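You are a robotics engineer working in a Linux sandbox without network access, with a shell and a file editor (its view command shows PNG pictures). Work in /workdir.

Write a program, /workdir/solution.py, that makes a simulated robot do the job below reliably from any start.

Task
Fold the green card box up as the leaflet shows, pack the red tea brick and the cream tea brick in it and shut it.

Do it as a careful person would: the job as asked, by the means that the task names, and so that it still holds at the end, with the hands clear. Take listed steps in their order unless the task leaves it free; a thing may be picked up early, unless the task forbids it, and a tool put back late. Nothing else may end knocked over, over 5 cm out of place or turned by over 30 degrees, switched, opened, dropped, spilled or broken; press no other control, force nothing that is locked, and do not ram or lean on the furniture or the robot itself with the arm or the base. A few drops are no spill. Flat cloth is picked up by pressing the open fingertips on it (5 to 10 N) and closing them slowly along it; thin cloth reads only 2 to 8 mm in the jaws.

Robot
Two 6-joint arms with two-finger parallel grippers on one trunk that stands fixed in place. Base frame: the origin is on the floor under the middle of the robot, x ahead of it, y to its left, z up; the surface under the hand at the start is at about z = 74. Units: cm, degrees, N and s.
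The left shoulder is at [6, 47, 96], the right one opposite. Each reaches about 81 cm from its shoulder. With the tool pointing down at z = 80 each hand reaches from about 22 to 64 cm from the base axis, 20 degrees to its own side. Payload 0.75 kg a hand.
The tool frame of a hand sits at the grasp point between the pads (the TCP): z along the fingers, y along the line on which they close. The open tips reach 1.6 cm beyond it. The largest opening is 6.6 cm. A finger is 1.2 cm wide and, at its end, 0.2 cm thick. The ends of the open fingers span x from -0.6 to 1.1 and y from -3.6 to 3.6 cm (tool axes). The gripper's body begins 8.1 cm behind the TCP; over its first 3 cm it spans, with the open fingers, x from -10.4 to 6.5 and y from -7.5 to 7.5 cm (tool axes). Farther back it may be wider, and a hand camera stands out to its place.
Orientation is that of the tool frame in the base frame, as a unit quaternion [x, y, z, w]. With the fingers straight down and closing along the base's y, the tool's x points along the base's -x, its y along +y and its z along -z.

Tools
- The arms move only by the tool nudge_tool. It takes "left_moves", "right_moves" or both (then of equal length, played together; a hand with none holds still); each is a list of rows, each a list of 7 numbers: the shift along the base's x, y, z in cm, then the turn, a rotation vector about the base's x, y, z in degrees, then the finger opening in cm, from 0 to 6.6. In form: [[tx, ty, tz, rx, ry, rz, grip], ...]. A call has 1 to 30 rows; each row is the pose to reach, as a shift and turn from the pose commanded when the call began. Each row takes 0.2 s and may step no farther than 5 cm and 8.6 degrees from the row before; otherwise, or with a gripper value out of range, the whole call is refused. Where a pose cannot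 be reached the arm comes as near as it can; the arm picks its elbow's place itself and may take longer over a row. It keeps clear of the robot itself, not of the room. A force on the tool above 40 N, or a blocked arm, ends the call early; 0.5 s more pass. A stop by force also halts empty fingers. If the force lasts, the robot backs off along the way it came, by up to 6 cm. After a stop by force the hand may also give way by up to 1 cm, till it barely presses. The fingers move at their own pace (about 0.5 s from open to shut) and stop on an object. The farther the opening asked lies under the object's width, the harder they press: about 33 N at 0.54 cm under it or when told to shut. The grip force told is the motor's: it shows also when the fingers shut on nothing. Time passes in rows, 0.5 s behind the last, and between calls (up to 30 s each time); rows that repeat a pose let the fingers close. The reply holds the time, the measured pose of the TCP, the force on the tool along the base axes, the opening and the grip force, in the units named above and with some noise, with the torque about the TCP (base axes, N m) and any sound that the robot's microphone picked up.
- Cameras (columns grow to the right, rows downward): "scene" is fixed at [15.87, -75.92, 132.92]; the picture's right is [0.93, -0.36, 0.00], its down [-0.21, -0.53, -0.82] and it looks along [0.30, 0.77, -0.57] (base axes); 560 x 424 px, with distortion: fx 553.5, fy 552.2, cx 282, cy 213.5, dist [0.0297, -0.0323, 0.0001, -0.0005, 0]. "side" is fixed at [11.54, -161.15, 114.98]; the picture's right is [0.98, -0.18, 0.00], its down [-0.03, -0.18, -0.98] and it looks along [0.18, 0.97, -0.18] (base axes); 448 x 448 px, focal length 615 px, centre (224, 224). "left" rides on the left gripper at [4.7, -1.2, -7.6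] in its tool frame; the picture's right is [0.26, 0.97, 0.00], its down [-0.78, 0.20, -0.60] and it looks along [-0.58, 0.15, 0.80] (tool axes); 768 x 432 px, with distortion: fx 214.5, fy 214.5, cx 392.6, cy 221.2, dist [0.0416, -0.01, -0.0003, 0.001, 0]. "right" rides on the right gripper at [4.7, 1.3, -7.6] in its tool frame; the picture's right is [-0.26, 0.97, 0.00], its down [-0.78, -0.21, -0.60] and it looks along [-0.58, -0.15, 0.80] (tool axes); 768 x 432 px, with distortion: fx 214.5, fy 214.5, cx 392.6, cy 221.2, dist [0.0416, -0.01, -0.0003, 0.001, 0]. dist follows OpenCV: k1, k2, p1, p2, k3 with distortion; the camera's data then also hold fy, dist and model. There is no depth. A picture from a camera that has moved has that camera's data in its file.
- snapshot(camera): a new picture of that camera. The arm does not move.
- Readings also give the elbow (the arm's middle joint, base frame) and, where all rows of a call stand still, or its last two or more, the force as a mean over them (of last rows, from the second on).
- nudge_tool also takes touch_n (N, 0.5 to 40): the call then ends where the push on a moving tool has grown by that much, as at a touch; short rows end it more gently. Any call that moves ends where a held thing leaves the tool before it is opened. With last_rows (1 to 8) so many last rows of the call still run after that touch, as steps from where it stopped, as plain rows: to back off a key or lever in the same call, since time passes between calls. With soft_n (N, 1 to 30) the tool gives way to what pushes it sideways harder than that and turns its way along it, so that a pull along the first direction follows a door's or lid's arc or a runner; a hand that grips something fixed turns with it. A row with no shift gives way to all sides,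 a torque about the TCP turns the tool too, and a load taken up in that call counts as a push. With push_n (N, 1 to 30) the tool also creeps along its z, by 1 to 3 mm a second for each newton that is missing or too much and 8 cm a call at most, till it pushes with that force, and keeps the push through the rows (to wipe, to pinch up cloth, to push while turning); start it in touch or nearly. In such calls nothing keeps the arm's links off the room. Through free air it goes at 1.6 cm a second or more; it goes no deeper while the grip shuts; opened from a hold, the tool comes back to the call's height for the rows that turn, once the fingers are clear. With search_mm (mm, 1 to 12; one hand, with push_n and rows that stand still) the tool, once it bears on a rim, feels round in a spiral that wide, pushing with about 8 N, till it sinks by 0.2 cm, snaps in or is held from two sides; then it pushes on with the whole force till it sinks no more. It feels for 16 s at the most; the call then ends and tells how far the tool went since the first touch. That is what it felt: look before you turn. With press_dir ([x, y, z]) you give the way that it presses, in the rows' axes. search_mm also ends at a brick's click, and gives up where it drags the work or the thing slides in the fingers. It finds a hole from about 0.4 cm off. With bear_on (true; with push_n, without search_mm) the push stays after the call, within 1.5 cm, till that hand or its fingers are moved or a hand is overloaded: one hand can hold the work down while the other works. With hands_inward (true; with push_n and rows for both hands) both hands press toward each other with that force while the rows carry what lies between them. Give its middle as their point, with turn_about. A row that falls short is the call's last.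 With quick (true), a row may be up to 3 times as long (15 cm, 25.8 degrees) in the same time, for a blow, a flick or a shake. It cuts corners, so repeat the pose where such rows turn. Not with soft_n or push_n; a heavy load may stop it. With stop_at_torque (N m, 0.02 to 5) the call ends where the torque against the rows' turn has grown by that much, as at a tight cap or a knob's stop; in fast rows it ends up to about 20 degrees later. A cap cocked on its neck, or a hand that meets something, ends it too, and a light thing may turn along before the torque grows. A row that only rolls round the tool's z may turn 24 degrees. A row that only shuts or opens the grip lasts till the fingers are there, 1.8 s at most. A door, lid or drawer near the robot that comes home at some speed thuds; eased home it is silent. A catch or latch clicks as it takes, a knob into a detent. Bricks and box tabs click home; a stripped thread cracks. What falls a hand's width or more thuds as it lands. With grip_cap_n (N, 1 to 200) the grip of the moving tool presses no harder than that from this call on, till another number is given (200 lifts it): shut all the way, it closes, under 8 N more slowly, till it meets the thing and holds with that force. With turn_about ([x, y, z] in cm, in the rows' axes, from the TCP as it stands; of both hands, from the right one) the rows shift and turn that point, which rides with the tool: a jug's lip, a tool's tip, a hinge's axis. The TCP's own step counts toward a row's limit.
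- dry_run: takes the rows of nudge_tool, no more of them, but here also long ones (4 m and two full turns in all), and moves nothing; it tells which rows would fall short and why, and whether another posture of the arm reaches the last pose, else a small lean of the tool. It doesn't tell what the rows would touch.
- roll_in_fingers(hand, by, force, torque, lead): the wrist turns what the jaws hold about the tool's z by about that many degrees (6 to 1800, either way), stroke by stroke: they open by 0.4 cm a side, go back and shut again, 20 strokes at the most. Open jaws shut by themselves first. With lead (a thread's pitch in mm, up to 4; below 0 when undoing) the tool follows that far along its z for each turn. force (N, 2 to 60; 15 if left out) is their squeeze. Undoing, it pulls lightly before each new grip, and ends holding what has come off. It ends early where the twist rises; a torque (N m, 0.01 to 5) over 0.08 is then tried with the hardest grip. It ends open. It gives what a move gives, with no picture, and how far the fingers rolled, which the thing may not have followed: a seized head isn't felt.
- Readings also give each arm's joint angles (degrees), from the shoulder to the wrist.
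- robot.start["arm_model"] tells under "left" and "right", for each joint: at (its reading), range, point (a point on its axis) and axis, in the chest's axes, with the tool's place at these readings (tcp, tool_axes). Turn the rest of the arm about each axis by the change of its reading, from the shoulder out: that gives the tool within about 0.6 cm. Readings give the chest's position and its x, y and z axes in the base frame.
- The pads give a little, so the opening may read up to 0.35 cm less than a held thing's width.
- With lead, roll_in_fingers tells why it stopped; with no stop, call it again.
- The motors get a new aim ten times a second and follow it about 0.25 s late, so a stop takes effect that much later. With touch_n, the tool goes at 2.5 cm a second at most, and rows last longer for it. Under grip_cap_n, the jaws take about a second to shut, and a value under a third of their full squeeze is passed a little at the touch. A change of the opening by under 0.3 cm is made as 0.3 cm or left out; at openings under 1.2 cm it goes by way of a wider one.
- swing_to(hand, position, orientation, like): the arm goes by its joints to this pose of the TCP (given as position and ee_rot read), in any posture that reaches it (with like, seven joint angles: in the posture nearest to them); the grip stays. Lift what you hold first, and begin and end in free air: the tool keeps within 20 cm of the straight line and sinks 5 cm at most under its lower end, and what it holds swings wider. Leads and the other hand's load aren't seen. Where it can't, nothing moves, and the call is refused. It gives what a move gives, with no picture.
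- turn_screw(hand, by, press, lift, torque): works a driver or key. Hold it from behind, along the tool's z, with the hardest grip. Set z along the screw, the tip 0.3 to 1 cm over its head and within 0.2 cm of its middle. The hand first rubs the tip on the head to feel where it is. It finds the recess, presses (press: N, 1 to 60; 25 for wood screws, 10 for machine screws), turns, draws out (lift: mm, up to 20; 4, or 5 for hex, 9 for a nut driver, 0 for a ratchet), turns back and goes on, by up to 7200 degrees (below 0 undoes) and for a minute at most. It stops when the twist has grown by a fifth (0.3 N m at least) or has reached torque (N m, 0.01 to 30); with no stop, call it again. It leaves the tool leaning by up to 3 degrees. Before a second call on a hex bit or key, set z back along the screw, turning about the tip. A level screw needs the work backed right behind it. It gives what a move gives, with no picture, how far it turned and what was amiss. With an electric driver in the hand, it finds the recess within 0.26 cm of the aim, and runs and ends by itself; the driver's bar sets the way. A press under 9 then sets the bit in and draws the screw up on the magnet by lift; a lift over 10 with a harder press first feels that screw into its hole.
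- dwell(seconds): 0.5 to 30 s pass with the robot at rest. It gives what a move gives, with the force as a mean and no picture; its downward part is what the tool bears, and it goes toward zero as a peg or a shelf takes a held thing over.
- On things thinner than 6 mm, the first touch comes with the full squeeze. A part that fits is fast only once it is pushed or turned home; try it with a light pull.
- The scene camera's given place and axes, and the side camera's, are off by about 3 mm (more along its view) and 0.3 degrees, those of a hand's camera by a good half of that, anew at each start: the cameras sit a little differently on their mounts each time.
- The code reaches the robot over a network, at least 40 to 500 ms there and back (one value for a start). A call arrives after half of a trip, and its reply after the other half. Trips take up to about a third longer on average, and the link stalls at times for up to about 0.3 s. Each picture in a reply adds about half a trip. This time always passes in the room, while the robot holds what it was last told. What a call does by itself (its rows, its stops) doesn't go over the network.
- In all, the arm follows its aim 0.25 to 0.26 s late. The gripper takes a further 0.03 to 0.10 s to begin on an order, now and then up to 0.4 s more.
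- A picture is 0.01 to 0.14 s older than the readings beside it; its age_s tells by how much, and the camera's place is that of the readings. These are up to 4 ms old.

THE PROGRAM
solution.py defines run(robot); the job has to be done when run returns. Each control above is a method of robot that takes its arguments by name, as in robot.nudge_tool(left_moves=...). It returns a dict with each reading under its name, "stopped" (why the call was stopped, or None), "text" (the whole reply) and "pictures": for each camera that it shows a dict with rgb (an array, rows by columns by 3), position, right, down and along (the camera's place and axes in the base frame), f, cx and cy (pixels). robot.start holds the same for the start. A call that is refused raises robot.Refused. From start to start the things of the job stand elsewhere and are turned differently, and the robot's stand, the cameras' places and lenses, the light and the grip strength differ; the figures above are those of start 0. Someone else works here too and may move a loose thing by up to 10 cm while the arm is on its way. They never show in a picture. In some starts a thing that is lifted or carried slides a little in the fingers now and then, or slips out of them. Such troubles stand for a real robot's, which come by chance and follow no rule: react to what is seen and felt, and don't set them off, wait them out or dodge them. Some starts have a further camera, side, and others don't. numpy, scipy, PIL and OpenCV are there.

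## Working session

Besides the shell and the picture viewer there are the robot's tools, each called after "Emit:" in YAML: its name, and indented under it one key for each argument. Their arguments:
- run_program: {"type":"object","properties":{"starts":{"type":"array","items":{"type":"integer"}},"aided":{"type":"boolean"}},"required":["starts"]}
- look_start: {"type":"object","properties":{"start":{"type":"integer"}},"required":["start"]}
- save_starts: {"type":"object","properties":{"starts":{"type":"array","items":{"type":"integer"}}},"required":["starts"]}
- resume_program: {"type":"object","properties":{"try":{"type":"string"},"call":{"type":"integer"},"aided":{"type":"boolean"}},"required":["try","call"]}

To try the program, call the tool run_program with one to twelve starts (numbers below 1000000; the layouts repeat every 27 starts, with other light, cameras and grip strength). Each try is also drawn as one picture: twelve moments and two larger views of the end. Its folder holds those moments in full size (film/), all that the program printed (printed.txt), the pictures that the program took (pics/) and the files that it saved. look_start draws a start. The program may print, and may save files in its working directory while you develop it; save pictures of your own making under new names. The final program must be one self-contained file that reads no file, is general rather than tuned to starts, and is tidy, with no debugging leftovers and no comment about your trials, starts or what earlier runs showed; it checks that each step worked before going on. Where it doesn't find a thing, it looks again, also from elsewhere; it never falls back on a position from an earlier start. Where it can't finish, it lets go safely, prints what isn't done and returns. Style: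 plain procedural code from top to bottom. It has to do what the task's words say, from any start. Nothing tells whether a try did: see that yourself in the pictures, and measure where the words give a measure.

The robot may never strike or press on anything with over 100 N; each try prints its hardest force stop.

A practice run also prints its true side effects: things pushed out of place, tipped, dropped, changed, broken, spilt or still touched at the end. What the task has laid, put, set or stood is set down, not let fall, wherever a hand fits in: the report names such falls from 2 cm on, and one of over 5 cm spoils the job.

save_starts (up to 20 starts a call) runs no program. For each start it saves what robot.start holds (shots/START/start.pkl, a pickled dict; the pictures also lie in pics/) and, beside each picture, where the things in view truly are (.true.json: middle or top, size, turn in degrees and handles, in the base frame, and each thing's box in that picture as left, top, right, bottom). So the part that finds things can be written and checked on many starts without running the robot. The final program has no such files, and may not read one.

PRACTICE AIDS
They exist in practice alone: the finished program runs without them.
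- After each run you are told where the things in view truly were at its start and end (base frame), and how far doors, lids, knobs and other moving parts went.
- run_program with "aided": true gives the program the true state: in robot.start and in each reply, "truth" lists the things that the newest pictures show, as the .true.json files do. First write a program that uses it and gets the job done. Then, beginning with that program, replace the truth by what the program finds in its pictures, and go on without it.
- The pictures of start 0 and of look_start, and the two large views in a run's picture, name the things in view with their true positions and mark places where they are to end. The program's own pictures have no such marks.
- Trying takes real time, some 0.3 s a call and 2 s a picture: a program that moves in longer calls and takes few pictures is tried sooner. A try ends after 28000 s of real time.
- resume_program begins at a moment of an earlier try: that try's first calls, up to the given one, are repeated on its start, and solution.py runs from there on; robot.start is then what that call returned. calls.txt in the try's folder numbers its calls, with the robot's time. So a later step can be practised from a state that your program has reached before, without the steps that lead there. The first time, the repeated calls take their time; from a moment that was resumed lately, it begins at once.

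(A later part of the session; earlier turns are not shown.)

```bash
cd /workdir && ls && ls dev src && wc -l src/*.py dev/built_v10.py && diff -r dev/src_v10 src
```

```text
a.png
b.png
c.png
dev
pics
runs
shots
solution.py
src
start0
v.png
v1.png
dev:
__pycache__
blank.npy
brick_eval.py
brick_set.py
brick_tex.py
bricks.pkl
build.py
built_v10.py
cal_11_15.pkl
cal_11_22.pkl
calib1.py
calib2.py
calib3.py
cam.py
cases.pkl
contacts.py
dry.py
ed.py
ends.py
ends2.py
exp.py
exp_lift.py
exp_prise.py
exp_tuck.py
fric.py
fric2.py
geom.py
h.py
jtrace.py
lay.py
lib.py
lint.py
maps.py
o1.txt
o2.txt
old_60_fold.py
pics.py
poses.pkl
prises.py
rec.py
sc.py
show.py
shuts.py
slid.py
src_v1
src_v10
src_v2
src_v3
src_v4
src_v5
src_v6
src_v7
src_v8
src_v9
stiff.py
sub.py
t.py
t1.py
t10.py
t11.py
t12.py
t2.py
t3.py
t4.py
t5.py
t6.py
t7.py
t8.py
t9.py
tb.py
tf.py
tl.py
trace.py
ts.py
tt.py
tv.py
vis.py
world.py
wrap.py

src:
10_base.py
20_arm.py
30_box.py
40_see.py
42_find.py
45_room.py
50_moves.py
60_fold.py
62_ears.py
65_carry.py
70_front.py
75_bricks.py
80_lid.py
90_run.py
    77 src/10_base.py
   200 src/20_arm.py
   133 src/30_box.py
   319 src/40_see.py
   123 src/42_find.py
    83 src/45_room.py
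   189 src/50_moves.py
   197 src/60_fold.py
   120 src/62_ears.py
   136 src/65_carry.py
   235 src/70_front.py
   250 src/75_bricks.py
   227 src/80_lid.py
    27 src/90_run.py
  2286 dev/built_v10.py
  4602 total
diff -r dev/src_v10/70_front.py src/70_front.py
183c183
<     """Squeezes the double wall and strokes the inner one down till the tabs click into their slots."""
---
>     """Squeezes the double wall and strokes the inner one down till the tabs click. Gives the wall's thickness."""
189c189,190
<         if opening(hand) < 0.3:
---
>         thickness = opening(hand)
>         if thickness < 0.3:
199a201,209
>     return thickness
> 
> 
> def stays_up():
>     """Whether the front wall stands upright by itself, as it does only with its tabs in their slots."""
>     expect({'front': 75, 'top': 75}, 14)
>     expect({'inner': 80})
>     look('right')
>     return X[ANGLE['front']] > 85 and 'front' not in unknown()
213c223
<     latch(style)
---
>     flat = latch(style) < 4 * CARD
215c225,226
<     if NOW['clicks'] >= 2:
---
>     doubt(slice(0, 3), (0.7, 0.7, 2))
>     if NOW['clicks'] >= 2 or (stays_up() and flat):
218,219c229
<     doubt(slice(0, 3), (0.7, 0.7, 2))
<     look('right')
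---
>         look('right')
225c235
<     till(lambda: NOW['clicks'] >= 2, make_front, 4, 'the front wall is not locked')
---
>     till(lambda: NOW['locked'], make_front, 4, 'the front wall is not locked')
```

```bash
cd /workdir && cat src/80_lid.py
```

```text
# ---------------------------------------------------------------- the back wall and the lid

LID_POSE = (45, 8, -68)


def holding_flap(flip, back, flap, grip, away=0.0):
    """Tool pose with the fingers on either face of the flap."""
    return pinching('flap', (-25.3, 0), (1, 0), flip, grip, dict(back=back, lid=0, flap=flap), away)


def cupping(flip, back, lid, away=0.0, ahead=0.0, grip=6.6):
    """Tool pose with one fingertip on the lid's outer face, at its end while it is low, and the other behind the box."""
    end = on_panel('lid', (-23.8, 0), dict(back=back, lid=lid))[0]
    lean = np.interp(back + lid, (45, 100, 160, 180), (25, 40, 40, 32))
    depth = np.interp(back + lid, (72, 100, 150), (2.5, 7.3, 8.6))
    M, (cos, sin) = across(toward(1, 0, 0), lean, (flip, 0)), ray(max(back + lid, 113 - lean))
    tip = end + toward(cos, 0, -sin) * depth - toward(sin, 0, cos) * (CARD / 2 + 0.15 + away)
    tip[2] = max(tip[2], TABLE + 0.6 + grip * np.sin(lean * RAD))
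    return tip + toward(ahead, 0, 0) - M @ tip_of(flip, grip), M, grip


def cupping_way(flip):
    return [cupping(flip, back, lid) for back, lid in ((24, 0), (70, 8), (90, 12), (90, 70), (90, 90))]


def best_flip(way_for):
    return max((room('left', way_for(flip)), flip) for flip in (1, -1))


def plan_back():
    """The room there is for raising the back wall; how the right hand holds, and how the left lifts and pushes."""
    hold = best_style('right', lambda style: [clamping(style, 3, 0, height) for height in (1.2, 7.5)])
    lift = best_flip(lambda flip: [holding_flap(flip, back, 68, 0, away) for back, away in ((0, 5), (0, 0), (62, 0))])
    push = best_flip(lambda flip: cupping_way(flip)[:3])
    return min(hold[0] + 0.4, lift[0], push[0]), hold[1], lift[1], push[1]


def lift_lid(flip):
    """Lifts the lid and the back wall by the flap."""
    hand, flap = 'left', max(X[ANGLE['flap']], 66)
    approach(hand, lambda: holding_flap(flip, X[ANGLE['back']], flap, 3, 5))
    settle(hand, 0.3)
    go(hand, *holding_flap(flip, X[ANGLE['back']], flap, 3))
    go(hand, grip=0)
    ARM[hand]['spot'] = TIP
    expect({'back': 27}, 12)
    for back in (12, 24, 36, 49, 62):
        cos, sin = ray(back)
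        go(hand, *holding_flap(flip, back, flap, 0), push=toward(2 * sin - 3 * cos, 0, 2 * cos + 3 * sin), rest=0)
    note(hand, f'lift lid g {opening(hand)}', 'lid')  # dev
    NOW['robot'].dwell(seconds=5)
    go(hand, *holding_flap(flip, 32, flap - 3, 0), push=(0, 0, 0))
    go(hand, grip=3.5)
    go(hand, *holding_flap(flip, 32, flap - 3, 3.5, 5))


def push_back_up(flip):
    """Gets behind the lid and pushes till the back wall stands."""
    hand, back, lid = 'left', X[ANGLE['back']] - 4, max(X[ANGLE['lid']], 0)
    approach(hand, lambda: drawn_back(cupping(flip, back, lid, 2.0), 0, 9))
    go(hand, *cupping(flip, back, lid, 2.0))
    ARM[hand]['spot'] = tip_of(flip, 6.6)
    follow(hand, [cupping(flip, back + (92 - back) * f, lid + 12 * f, ahead=0.8 * f) for f in np.linspace(0, 1, 14)])
    note(hand, 'back up', 'lid')  # dev


def raise_back():
    """The right hand holds the box by its front wall while the left lifts the lid and stands the back wall up."""
    arrange(lambda: plan_back()[0], LID_POSE, 4)
    _, style, lift_flip, push_flip = plan_back()
    park('left')
    approach('right', lambda: clamping(style, 3.2, 0, 7.5))
    settle('right', 0.3)
    go('right', *clamping(style, 3.2, 0, 1.2))
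    go('right', grip=0)
    ARM['right']['spot'] = TIP
    go('right', *clamping(style, 0, 5, 1.2), push=-EZ * 7)
    if X[ANGLE['back']] < 17:
        lift_lid(lift_flip)
        look('left')
    if X[ANGLE['back']] >= 17:
        lid = X[ANGLE['lid']]
        push_back_up(push_flip)
        expect({'back': 45}, 12)
        NOW['robot'].dwell(seconds=10)
        follow('left', [cupping(push_flip, back, lid) for back in np.linspace(90, 48, 8)]
               + [cupping(push_flip, 48, lid, 1.5)])
        shift('left', EZ * 8)
    go('right', *clamping(style, 3.2, 0, 1.2), push=(0, 0, 0))
    go('right', *clamping(style, 3.2, 0, 7.5))
    look('left', False)


def before_front(M, u, h):
    """Tool pose with the shut fingertips at a place in the box's middle plane."""
    return at(u, 0, h) - M @ TIP, M, 0.0


def plan_shut():
    """The room there is for shutting the lid, the left hand's way round, and the right hand's axes."""
    spare, flip = best_flip(cupping_way)
    if spare < 0:
        return spare, None, None
    card = np.vstack([raised_card(dict(back=90, lid=lid)) for lid in range(20, 91, 10)])
    best = (-np.inf, None)
    for skew, tilt, roll in itertools.product((0, 20, 40, 60, 80), (18, 26, 34, 42), (0, 45, -45, 90, -90, 135, -135)):
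        M = leaning(own_way('right', at(8, 0, 0)) + skew, tilt, roll)
        way = [before_front(M, 7.7, 0.4), before_front(M, 6.1, 6.8)]
        most = min(1.5 if abs(roll) > 90 else 0.1, margin('right', way + [drawn_back(way[0], 6)]) / 2 - 1) - 0.005 * tilt
        if most > best[0]:
            there = min(most, gap_to_hand(way[0], card, False) - 1, room('right', way[:1], cupping_way(flip)[3:]))
            best = (there, M) if there > best[0] else best
    return min(spare, best[0] + 0.4, on_table(at(10, 0, 0))), flip, best[1]


def stand_before(M):
    """Brings the right fingertips up to the front wall and plants them there as a stop."""
    follow('right', [before_front(M, 9.6, 1.3), before_front(M, 7.6, 1.3)], pace=1.0)
    settle('right', 0.2)
    ARM['right']['spot'] = TIP
    go('right', *before_front(M, 7.6, 0.4), push=-EZ * 11)


def flap_height():
    """How high the edge of the flap hangs over the front wall, as the right camera shows it."""
    expect({'back': 89}, 2)
    expect({'lid': 66}, 10)
    expect({'flap': 60}, 5.5)
    doubt(slice(0, 3), (0.7, 0.7, 1.5))
    found = update(take('right'))
    report('right', found)  # dev
    return on_panel('flap', (-27, 0))[0][2] - TABLE if found else 6.5


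def tuck_flap(flip, M):
    """The right hand bends the flap in while the left brings the lid down. Tells whether the flap stayed in."""
    go('right', push=(0, 0, 0))
    follow('right', [before_front(M, 10.5, 2), before_front(M, 9.5, 7.6)])
    settle('right', 0.2)
    lid, edge = 68, flap_height()
    for _ in range(3):
        if abs(edge - 6.5) > 0.5:
            lid += np.clip(4 * (edge - 6.5), -7, 7)
            go('left', *cupping(flip, 90, lid, grip=5.2))
            edge = flap_height()
    note('right', f'beside {lid:.0f} edge {edge:.1f}', 'lid')  # dev
    edge = np.clip(edge, 5.3, 7.5)
    for u, h, force in ((7.6, edge + 1.0, 1), (6.8, edge + 0.6, 4), (6.1, edge + 0.2, 5)):
        go('left', push=toward(2 + 0.8 * force, 0, -3), rest=0)
        go('right', *before_front(M, u, h), push=toward(-force, 0, -1), pace=0.5)
    note('right', f'pushed {local(fingertip("right",0))}', 'lid')  # dev
    for h, more in ((min(edge - 0.5, 6.0), 5), (5.2, 10)):
        go('right', *before_front(M, 6.1, h), push=toward(-5, 0, -3), pace=0.5)
        go('left', *cupping(flip, 90, lid + more, grip=5.0), push=toward(5, 0, -5))
    go('left', push=toward(5, 0, -8))
    note('right', f'down {local(fingertip("right",0))}', 'lid')  # dev
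    stayed = (fingertip('right', 0) - at(6.25, 0, 0)) @ toward(1, 0, 0) < 0
    go('right', *before_front(M, 8, 6), push=(0, 0, 0), pace=0.5)
    note('right', 'off', 'lid')  # dev
    return stayed


def is_tucked():
    """Whether the right camera shows the lid down as far as it comes with the flap inside the wall."""
    expect({'back': 88}, 3)
    expect({'lid': 80, 'flap': 82}, 10)
    doubt(slice(0, 3), (0.5, 0.5, 1))
    found = update(take('right'))
    report('right', found)  # dev
    return found and X[ANGLE['back']] + X[ANGLE['lid']] > 163


def shut():
    """With the right hand before the box as a stop, pushes the lid up and over, tucks the flap in and presses it home."""
    arrange(lambda: plan_shut()[0], LID_POSE, 3)
    _, flip, M = plan_shut()
    park('left')
    approach('right', lambda: drawn_back(before_front(M, 9.6, 1.3), 3, 5))
    stand_before(M)
    stop, start = fingertip('right', 0), max(X[ANGLE['lid']], 0) + 14
    try:
        push_back_up(flip)
        X[:2] += toward((fingertip('right', 0) - stop) @ toward(1, 0, 0), 0, 0)[:2]
        print('stop gave', local(stop), local(fingertip('right', 0)))  # dev
        follow('left', [cupping(flip, 90, lid, ahead=0.5) for lid in np.linspace(min(start, 68), 68, 8)],
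               pace=1.0, push=toward(2, 0, -4))
        go('left', *cupping(flip, 90, 68, grip=5.2))
        NOW['tucks'] += 1
        if not (tuck_flap(flip, M) and is_tucked()) and NOW['tucks'] % 3:
            raise Jam('the flap has not gone in')
        go('right', *before_front(M, 10.5, 5.5))
        stand_before(M)
        for lid, force in ((85, 8), (90, 12), (92, 20)):
            go('left', *cupping(flip, 90, lid, grip=5.2), push=toward(4, 0, -force))
        note('right', 'pressed', 'lid')  # dev
        NOW['robot'].dwell(seconds=10)
        go('left', push=(0, 0, 0))
        shift('left', toward(-0.5, 0, 1.5), pace=0.3)
        go('left', *drawn_back(cupping(flip, 60, 50, 2.0), 0, 5))
    finally:
        expect({'back': 55, 'lid': 55}, 8)
    unpin('right')
    park('left')
    park('right')
    see_lid()


def see_lid():
    """Tells a shut lid from one that has sprung open by which of the two fits a picture better."""
    travel('left', *next(viewpoints('left', at(-3, 0, 0), 30)))
    view = take('left')
    doubt(slice(0, 3), (0.5, 0.5, 1.5))
    known, results = (X.copy(), COV.copy()), []
    for back, lid, flap, spread in ((87, 94, 85, 3), (86, 76, 75, 5), (55, 55, 70, 8)):
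        X[:], COV[:] = known
        expect({'lid': lid, 'flap': flap}, spread)
        expect({'back': back}, 1.5 if back > 80 else spread)
        results.append(match(view, X, COV))
    print('see_lid', [(round(merit(r)), r[0][[ANGLE['back'], ANGLE['lid']]].round()) for r in results])  # dev
    found = accept(max(results, key=merit))
    report('left', found)  # dev
    if not found:
        look('left', False)


def is_shut():
    return X[ANGLE['back']] > 80 and X[ANGLE['back']] + X[ANGLE['lid']] > 173
```

```bash
cd /workdir && cp dev/built_v10.py solution.py && cat src/10_base.py src/20_arm.py src/30_box.py src/90_run.py
```

```text
"""Folds the green card box as the leaflet shows, packs the two tea bricks and shuts it.

Lengths are in cm, angles in degrees, forces in N.  Places on the box are given as (u, v, h):
u toward its front wall, v along that wall, h above the table.
"""
import contextlib
import functools
import itertools
import re

import cv2
import numpy as np
from scipy.ndimage import maximum_filter1d
from scipy.spatial.transform import Rotation

TABLE = 74.0
HANDS = ('left', 'right')
EX, EY, EZ = np.eye(3)
RAD = np.pi / 180

# What is known, with its covariance: the box's x, y and heading, the angles of its 14 creases,
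# each arm's joint offsets, and each camera's mounting error.
OFFSET = {'left': slice(17, 23), 'right': slice(23, 29)}
MOUNT = {name: slice(29 + 6 * k, 35 + 6 * k) for k, name in enumerate(('left', 'right', 'scene', 'side'))}
X = np.zeros(53)
COV = np.zeros((53, 53))
NOW = {}  # the robot, its last reply, and notes on the work in hand
ARM = {hand: {} for hand in HANDS}  # what each arm has been told
BRICKS = {}  # colour: x, y and angle of a brick that lies on the table


class GiveUp(Exception):
    """A step that could not be done."""


class Jam(Exception):
    """A move that ended early."""


# ---------------------------------------------------------------- geometry

def unit(v):
    return np.asarray(v, float) / np.linalg.norm(v)


def turn(vector):
    return cv2.Rodrigues(np.asarray(vector, float) * RAD)[0]


def turn_of(M):
    return Rotation.from_matrix(M).as_rotvec() / RAD


def wrap(angle):
    return (angle + 180) % 360 - 180


def heading(angle):
    return np.array([np.cos(angle * RAD), np.sin(angle * RAD), 0.0])


def ray(angle):
    return heading(angle)[:2]


def axes(along, jaws):
    """Tool axes with the fingers along one direction, closing as near as can be along the other."""
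    z = unit(along)
    y = unit(jaws - z * (jaws @ z))
    return np.column_stack([np.cross(y, z), y, z])


def leaning(azimuth, tilt, roll=0):
    """Fingers tilted from straight down toward an azimuth; at roll 0 the camera is on the low side."""
    return turn(EZ * azimuth) @ turn(-EY * tilt) @ np.diag([-1.0, 1, -1]) @ turn(EZ * roll)


# ---------------------------------------------------------------- the arms

UPPER_ARM, FOREARM, HAND, ELBOW_SET = 30.59, 30.0, 20.0, 11.31
STIFFNESS = np.array([90, 310, 280, 75, 105, 23]) * RAD   # N m a degree
FRICTION = np.array([0.17, 0.75, 0.48, 0.08, 0.08, 0.25])  # degrees that a joint trails its command
JOINT_LOW = np.array([-170, -95, 20, -150, 12, -168])
JOINT_HIGH = np.array([170, 64, 160, 150, 120, 168])
WRIST_TO_TOOL = np.array([[0, 0, 1.0], [0, 1, 0], [-1, 0, 0]])


def joints(hand, p, M):
    """Joint angles for a tool pose; beyond reach they are those of the stretched arm."""
    w = p - HAND * M[:, 2] - ARM[hand]['shoulder']
    out, far = np.hypot(w[0], w[1]), min(np.linalg.norm(w), UPPER_ARM + FOREARM - 1e-3)
    waist = np.arctan2(w[1], w[0]) / RAD
    rise = np.arctan2(w[2], out) + np.arccos((UPPER_ARM ** 2 + far ** 2 - FOREARM ** 2) / (2 * UPPER_ARM * far))
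    pitch = np.arctan2(w[2] - UPPER_ARM * np.sin(rise), out - UPPER_ARM * np.cos(rise)) / RAD
    shoulder = 90 - rise / RAD - ELBOW_SET
    N = (turn(EZ * waist) @ turn(-EY * pitch)).T @ M @ WRIST_TO_TOOL.T
    wrist = np.array([np.arctan2(N[1, 0], -N[2, 0]), np.arccos(np.clip(N[0, 0], -1, 1)), np.arctan2(N[0, 1], N[0, 2])])
    return np.r_[waist, shoulder, 90 - pitch - shoulder, wrist / RAD]


def chain(hand, q):
    """Tool pose, and each joint's axis and a point on it."""
    shoulder = ARM[hand]['shoulder']
    A = turn(EZ * q[0])
    elbow = shoulder + UPPER_ARM * (A @ turn(EY * (q[1] + ELBOW_SET)))[:, 2]
    B = A @ turn(EY * (q[1] + q[2] - 90)) @ turn(EX * q[3])
    wrist = elbow + FOREARM * B[:, 0]
    M = B @ turn(EY * q[4]) @ turn(EX * q[5]) @ WRIST_TO_TOOL
    return (wrist + HAND * M[:, 2], M, np.array([EZ, A[:, 1], A[:, 1], B[:, 0], B[:, 1], M[:, 2]]),
            np.array([shoulder, shoulder, elbow, wrist, wrist, wrist]))


def margin(hand, way):
    """Degrees left to the nearest joint limit along a way through (place, axes, ...)."""
    q = np.unwrap([joints(hand, p, M) for p, M, *_ in way], period=360, axis=0)
    return min((q - JOINT_LOW).min(), (JOINT_HIGH - q).min())


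def give(hand, q, force):
    """How far the joints yield when the pushing spot of the tool pushes with a force."""
    p, M, axis, point = chain(hand, q)
    return np.cross(axis, p + M @ ARM[hand]['spot'] - point) @ force / 100 / STIFFNESS


def sag(hand, q):
    """How far the joints yield under the arm's own weight."""
    _, M, _, point = chain(hand, q)
    out = (point[[2, 3]] - point[0]) @ heading(q[0])
    hand_out = out[1] + 10 * M[:, 2] @ heading(q[0])
    return np.array([0, 0.018 * out[0] + 0.015 * hand_out, 0.018 * (hand_out - out[0]), 0, 0, 0])


def read_joints(hand):
    reply = NOW['reply']
    return joints(hand, np.array(reply[hand + '_position']), Rotation.from_quat(reply[hand + '_ee_rot']).as_matrix())


def tool(hand):
    """Where the tool truly is."""
    return chain(hand, read_joints(hand) + X[OFFSET[hand]])[:2]


def opening(hand):
    return NOW['reply'][hand + '_grip_width']


def forget_command(hand):
    """Takes up the pose where the arm stands as the one aimed at."""
    q = read_joints(hand)
    ARM[hand].update(aim=q, slack=np.zeros(6), trim=np.zeros(6), push=np.zeros(3),
                     command=chain(hand, q - sag(hand, q))[:2], unsure=np.diag([0.5] * 3 + [0.8] * 3) ** 2)


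def recall_command(hand):
    """After a move through free air: corrects the copy kept of the commanded pose by where the arm came to."""
    arm = ARM[hand]
    (p, M), read = arm['command'], read_joints(hand)
    q = joints(hand, p, M)
    _, _, axis, point = chain(hand, q)
    change = np.linalg.inv(np.vstack([np.cross(axis, p - point).T * RAD, M.T @ axis.T]))
    noise = np.diag(0.25 + FRICTION * (1.3 - np.abs(arm['slack']))) ** 2
    gain = arm['unsure'] @ change.T @ np.linalg.inv(change @ arm['unsure'] @ change.T + noise)
    step = gain @ wrap(read - q - sag(hand, read) + FRICTION * arm['slack'])
    arm['command'] = p + step[:3], M @ turn(step[3:])
    arm['unsure'] = arm['unsure'] - gain @ change @ arm['unsure'] + np.diag([0.02] * 3 + [0.04] * 3) ** 2


def command_for(hand, q, push):
    """The pose to command so that the arm, with its sag and friction, comes to q and pushes as asked."""
    arm = ARM[hand]
    load = give(hand, q, push)
    step = q - arm['aim'] + load - give(hand, q, arm['push'])
    arm['slack'] = np.clip(arm['slack'] + step / 0.06, -1, 1)
    arm['aim'], arm['push'] = q, push
    slack = np.where(arm['slack'] * load < -0.1, 0, arm['slack'])
    return chain(hand, q + load + arm['trim'] + FRICTION * slack - sag(hand, q))[:2]


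def send(hand, poses, carrying=False, **options):
    """Plays a list of (place, axes, opening)."""
    arm = ARM[hand]
    while poses:
        p0, M0 = arm['command']
        rows = [[float(value) for value in (*(p - p0), *turn_of(M @ M0.T), np.clip(grip, 0, 6.6))]
                for p, M, grip in poses[:30]]
        reply = NOW['reply'] = NOW['robot'].nudge_tool(**{hand + '_moves': rows}, **options)
        NOW['clicks'] += ''.join(re.findall('heard:.*', reply['text'])).count('click')
        p, M, arm['grip'] = poses[len(rows) - 1]
        arm['command'] = p, M
        lost = re.search(r'row (\d+).*left the tool', reply['stopped'] or '')
        if lost and not carrying:
            kept = {key: arm[key] for key in ('aim', 'slack', 'push')}
            forget_command(hand)
            arm.update(kept)
            poses = poses[min(int(lost[1]), len(poses) - 1):]
            poses = between((*arm['command'], poses[0][2]), poses[0], 4.8, 8.4) + poses[1:]
        elif reply['stopped'] or 'out of reach' in reply['text']:
            forget_command(hand)
            raise Jam(reply['stopped'] or 'out of reach')
        else:
            poses = poses[30:]


def between(a, b, pace, spin):
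    """Evenly spaced (place, axes, opening) from just after a up to b."""
    rotation = turn_of(b[1] @ a[1].T)
    count = int(np.ceil(max(np.linalg.norm(b[0] - a[0]) / pace, np.linalg.norm(rotation) / spin, 1)))
    return [(a[0] + (b[0] - a[0]) * f, turn(rotation * f) @ a[1], a[2] + (b[2] - a[2]) * f)
            for f in np.arange(1, count + 1) / count]


def aimed(hand):
    """The true pose and the opening that were last aimed at."""
    return (*chain(hand, ARM[hand]['aim'] + X[OFFSET[hand]])[:2], ARM[hand]['grip'])


def run_joints(hand, path, push=None, rest=1, **options):
    """Runs along a list of (true joint angles, opening) while the push goes over to the new one."""
    arm = ARM[hand]
    old, new = arm['push'], arm['push'] if push is None else np.asarray(push, float)
    poses = [(*arm['command'], arm['grip'])]
    for k, (q, grip) in enumerate(path):
        force = old + (new - old) * (k + 1) / len(path)
        poses += between(poses[-1], (*command_for(hand, q - X[OFFSET[hand]], force), grip), 4.8, 8.4)
    send(hand, poses[1:] + poses[-1:] * rest, **options)


def follow(hand, way, pace=1.5, spin=5.0, **options):
    """Runs in straight lines through true (place, axes, opening); None keeps the one before."""
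    poses = [aimed(hand)]
    for stop in way:
        stop = [old if new is None else new for old, new in zip(poses[-1], stop)]
        lowest = min((stop[0] + stop[1] @ tip_of(side, max(stop[2], 0)))[2] for side in (1, -1))
        stop[0] = stop[0] + EZ * max(TABLE - 0.12 - lowest, 0)
        poses += between(poses[-1], stop, pace, spin)
    run_joints(hand, [(joints(hand, p, M), grip) for p, M, grip in poses[1:]], **options)


def go(hand, p=None, M=None, grip=None, **options):
    follow(hand, [(p, M, grip)], **options)


def shift(hand, by, **options):
    go(hand, aimed(hand)[0] + by, **options)


def settle(hand, within=0.12):
    """Corrects the command till the tool stands where it was aimed; each joint comes in again from the same side."""
    arm = ARM[hand]
    for _ in range(3):
        goal, (p, M) = aimed(hand), tool(hand)
        error = wrap(arm['aim'] - read_joints(hand))
        if np.linalg.norm(goal[0] - p) < within and np.linalg.norm(turn_of(goal[1] @ M.T)) < 8 * within:
            return
        if np.abs(error).max() > 3:
            forget_command(hand)
            go(hand, *goal)
            continue
        arm['trim'] = np.clip(arm['trim'] + error, -2.5, 2.5)
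        q, back = joints(hand, *goal[:2]), np.where(arm['slack'] < 0, 0.3, -0.3)
        run_joints(hand, [(q + back * f, goal[2]) for f in (1, 1, 0.5, 0)])


def begin(robot):
    """Starts afresh from the first readings."""
    start = robot.start
    NOW.update(robot=robot, reply=start, clicks=0, tucks=0, locked=set(), edge=(0, -np.inf), leaflet=(EX * 999, 0))
    BRICKS.clear()
    for hand in HANDS:
        ARM[hand].update(shoulder=np.array(start['chest position']) + start['arm_model'][hand]['point'][1], grip=6.6,
                         spot=np.zeros(3))
        forget_command(hand)
    X[:] = 0
    COV[:] = np.diag(np.r_[np.full(17, 0.1), [0.7, 0.6, 0.7, 1.5, 1.0, 1.8] * 2,
                           ([0.17] * 3 + [0.18] * 3) * 2, ([0.4] * 3 + [0.3] * 3) * 2] ** 2)


# ---------------------------------------------------------------- the box

CARD = 0.27


def both_sides(half):
    return half + [(u, -v) for u, v in reversed(half)]


# name: panel it hangs on, a point of its crease, the crease's axis, its outline on the flat blank
PANELS = {
    'base': (None, None, None, both_sides([(-6.9, 7.68), (6.92, 7.68)])),
    'front': ('base', (6.92, 0), (0, -1), both_sides([(6.92, 7.7), (11.02, 7.7)])),
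    'top': ('front', (11.02, 0), (0, -1), both_sides([(11.02, 7.7), (11.3, 7.7), (11.3, 7.35), (11.7, 7.35)])),
    'inner': ('top', (11.7, 0), (0, -1),
              both_sides([(11.7, 7.35), (15.75, 7.1), (15.75, 5.9), (16.05, 5.8), (16.05, 2.6), (15.75, 2.5)])),
    'back': ('base', (-6.9, 0), (0, 1), both_sides([(-11.01, 7.65), (-6.9, 7.65)])),
    'lid': ('back', (-11.01, 0), (0, 1), both_sides([(-23.8, 7.25), (-11.01, 7.25)])),
    'flap': ('lid', (-23.8, 0), (0, 1), both_sides([(-27.0, 5.55), (-23.8, 6.7)]))}
SIGN = {'+': 1, '-': -1}
for tag, sign in SIGN.items():
    for name, parent, crease, axis, outline in (
            ('side', 'base', (0, 7.65), (sign, 0), [(-6.57, 7.65), (-6.57, 11.8), (6.57, 11.8), (6.57, 7.65)]),
            ('front ear', 'side' + tag, (6.57, 7.65), (0, -1),
             [(6.57, 8.0), (6.57, 11.6), (10.2, 11.6), (12.05, 10.55), (12.05, 8.0)]),
            ('back ear', 'side' + tag, (-6.57, 7.65), (0, 1),
             [(-11.32, 7.95), (-11.32, 10.55), (-9.3, 11.6), (-6.57, 11.6), (-6.57, 7.95)]),
            ('wing', 'lid', (-11.01, 7.2), (sign, 0),
             [(-23.0, 7.2), (-21.75, 10.55), (-15.1, 10.55), (-13.8, 9.9), (-12.7, 9.1), (-11.9, 8.27), (-11.45, 7.2)])):
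        PANELS[name + tag] = (parent, (crease[0], sign * crease[1]), axis, [(u, sign * v) for u, v in outline][::sign])
NAMES = list(PANELS)
ANGLE = {name: 2 + k for k, name in enumerate(NAMES) if k}
SLOTS = [[(6.27, sign * 2.4), (6.67, sign * 2.4), (6.67, sign * 6.0), (6.27, sign * 6.0)][::sign] for sign in (1, -1)]


def panel_frames(state):
    """For each panel the turn and shift that take (u, v, 0) of the flat blank to its place."""
    turns, shifts = [turn(EZ * state[2])], [np.array([state[0], state[1], TABLE + CARD / 2])]
    for name in NAMES[1:]:
        parent, crease, axis, _ = PANELS[name]
        k, crease = NAMES.index(parent), np.array([*crease, 0.0])
        fold = turn(np.array([*axis, 0.0]) * state[ANGLE[name]])
        shifts.append(shifts[k] + turns[k] @ (crease - fold @ crease))
        turns.append(turns[k] @ fold)
    return np.array(turns), np.array(shifts)


def state_with(angles):
    """What is known, with some creases at other angles."""
    state = X.copy()
    for crease in angles:
        state[ANGLE[crease]] = angles[crease]
    return state


def on_panel(name, spot, angles=()):
    """A spot of the flat blank where it would be with some creases at other angles, and its panel's axes."""
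    turns, shifts = panel_frames(state_with(angles))
    k = NAMES.index(name)
    return turns[k] @ [*spot, 0] + shifts[k], turns[k]


def at(u, v, h):
    """A place given from the middle of the box's base."""
    return np.array([X[0], X[1], TABLE]) + toward(u, v, h)


def toward(u, v, h):
    return turn(EZ * X[2]) @ np.array([u, v, h], float)


def inside(outline, points):
    """Which of some points lie within an outline."""
    a = np.array(outline)
    b = np.roll(a, -1, 0)
    x, y = points[:, :1], points[:, 1:2]
    rise = np.where(b[:, 1] == a[:, 1], 1e-9, b[:, 1] - a[:, 1])
    crossed = ((a[:, 1] > y) != (b[:, 1] > y)) & (x < a[:, 0] + (y - a[:, 1]) * (b[:, 0] - a[:, 0]) / rise)
    return crossed.sum(1) % 2 == 1


def hangs_on(name, root):
    return name is not None and (name == root or hangs_on(PANELS[name][0], root))


def borders(name):
    """The straight pieces of a panel's outline: their starts, their runs, and which of them are creases."""
    outlines = [np.array(outline) for outline in [PANELS[name][3]] + (SLOTS if name == 'base' else [])]
    starts = np.vstack(outlines)
    runs = np.vstack([np.roll(outline, -1, 0) - outline for outline in outlines])
    beyond = starts + runs / 2 + 0.08 * runs[:, ::-1] * [-1, 1] / np.linalg.norm(runs, axis=1, keepdims=True)
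    joined = [PANELS[part][3] for part in NAMES if PANELS[part][0] == name or PANELS[name][0] == part]
    return starts, runs, np.any([inside(outline, beyond) for outline in joined], axis=0)


def edge_points():
    """Points along all outlines, on both faces of the card: their panel, their place on it, the outline's direction."""
    rows = []
    for k, (starts, runs, _) in enumerate(BORDERS):
        for start, piece in zip(starts, runs):
            count = int(np.linalg.norm(piece) / 0.45)
            rows += [[k, *(start + piece * (n + 0.5) / count), face * CARD / 2, *unit(piece), 0]
                     for n in range(count) for face in (1, -1)]
    rows = np.array(rows)
    return rows[:, 0].astype(int), rows[:, 1:4], rows[:, 4:]


def outline_points(state):
    turns, shifts = panel_frames(state)
    return np.einsum('nij,nj->ni', turns[EDGE_PANEL], EDGE_POINT) + shifts[EDGE_PANEL]


def cast(frames, eye, rays):
    """How far rays from an eye go till they meet the card, and whether they meet green there: cut edges are brown."""
    far, green = np.full(len(rays), np.inf), np.zeros(len(rays), bool)
    for own, place, (starts, runs, creases) in zip(*frames, BORDERS):
        origin, d = (eye - place) @ own, rays @ own + 1e-9
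        w = starts - origin[:2]
        det = d[:, :1] * runs[:, 1] - d[:, 1:2] * runs[:, 0]
        t, f = (w[:, 0] * runs[:, 1] - w[:, 1] * runs[:, 0]) / det, (w[:, 0] * d[:, 1:2] - w[:, 1] * d[:, :1]) / det
        crosses = (f >= 0) & (f < 1) & (t > 0)
        face = (np.sign(origin[2]) * CARD / 2 - origin[2]) / d[:, 2:]
        on_face = (face > 0) & ((crosses & (t > face)).sum(1, keepdims=True) % 2 == 1)
        hits = np.hstack([np.where(crosses & (np.abs(origin[2] + t * d[:, 2:]) <= CARD / 2), t, np.inf),
                          np.where(on_face, face, np.inf)])
        nearer = hits.min(1) < far
        far[nearer], green[nearer] = hits.min(1)[nearer], np.r_[creases, True][hits[nearer].argmin(1)]
    return far, green


BORDERS = [borders(name) for name in NAMES]
EDGE_PANEL, EDGE_POINT, EDGE_RUN = edge_points()
MOVED_BY = np.array([[hangs_on(name, root) for root in NAMES[1:]] for name in NAMES])
# ---------------------------------------------------------------- the job

def fold_lid_edges():
    """Folds the wings and the flap in while the lid still lies on the table; the flap is to stay springy."""
    for name in sorted(('wing+', 'wing-'), key=lambda name: -plan_strip(name)[0]):
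        fold_strip(name, 163, 92)
    fold_strip('flap', 116, 54)


def run(robot):
    """Goes through the leaflet's steps; each one checks that it has worked."""
    begin(robot)
    steps = [('find the things', survey), ('make room', clear_ground), ('fold the sides up', fold_sides),
             ('fold the ears in', fold_ears), ('make the front wall', fold_front),
             ('fold the wings and the flap', fold_lid_edges),
             ('raise the back wall', lambda: till(lambda: X[ANGLE['back']] > 38, raise_back, 4, 'the back wall is not up')),
             ('pack the red brick', lambda: pack_brick('red')), ('pack the cream brick', lambda: pack_brick('cream')),
             ('shut the lid', lambda: till(is_shut, shut, 7, 'the lid does not stay shut'))]
    steps = dev_steps(steps)  # dev
    try:
        while steps:
            mark(steps[0][0])  # dev
            steps[0][1]()
            del steps[0]
    except (GiveUp, Jam, robot.Refused, np.linalg.LinAlgError) as trouble:
        print(f'Stopped: {trouble}. Not done: {", ".join(name for name, _ in steps)}.')
    back_off()
```

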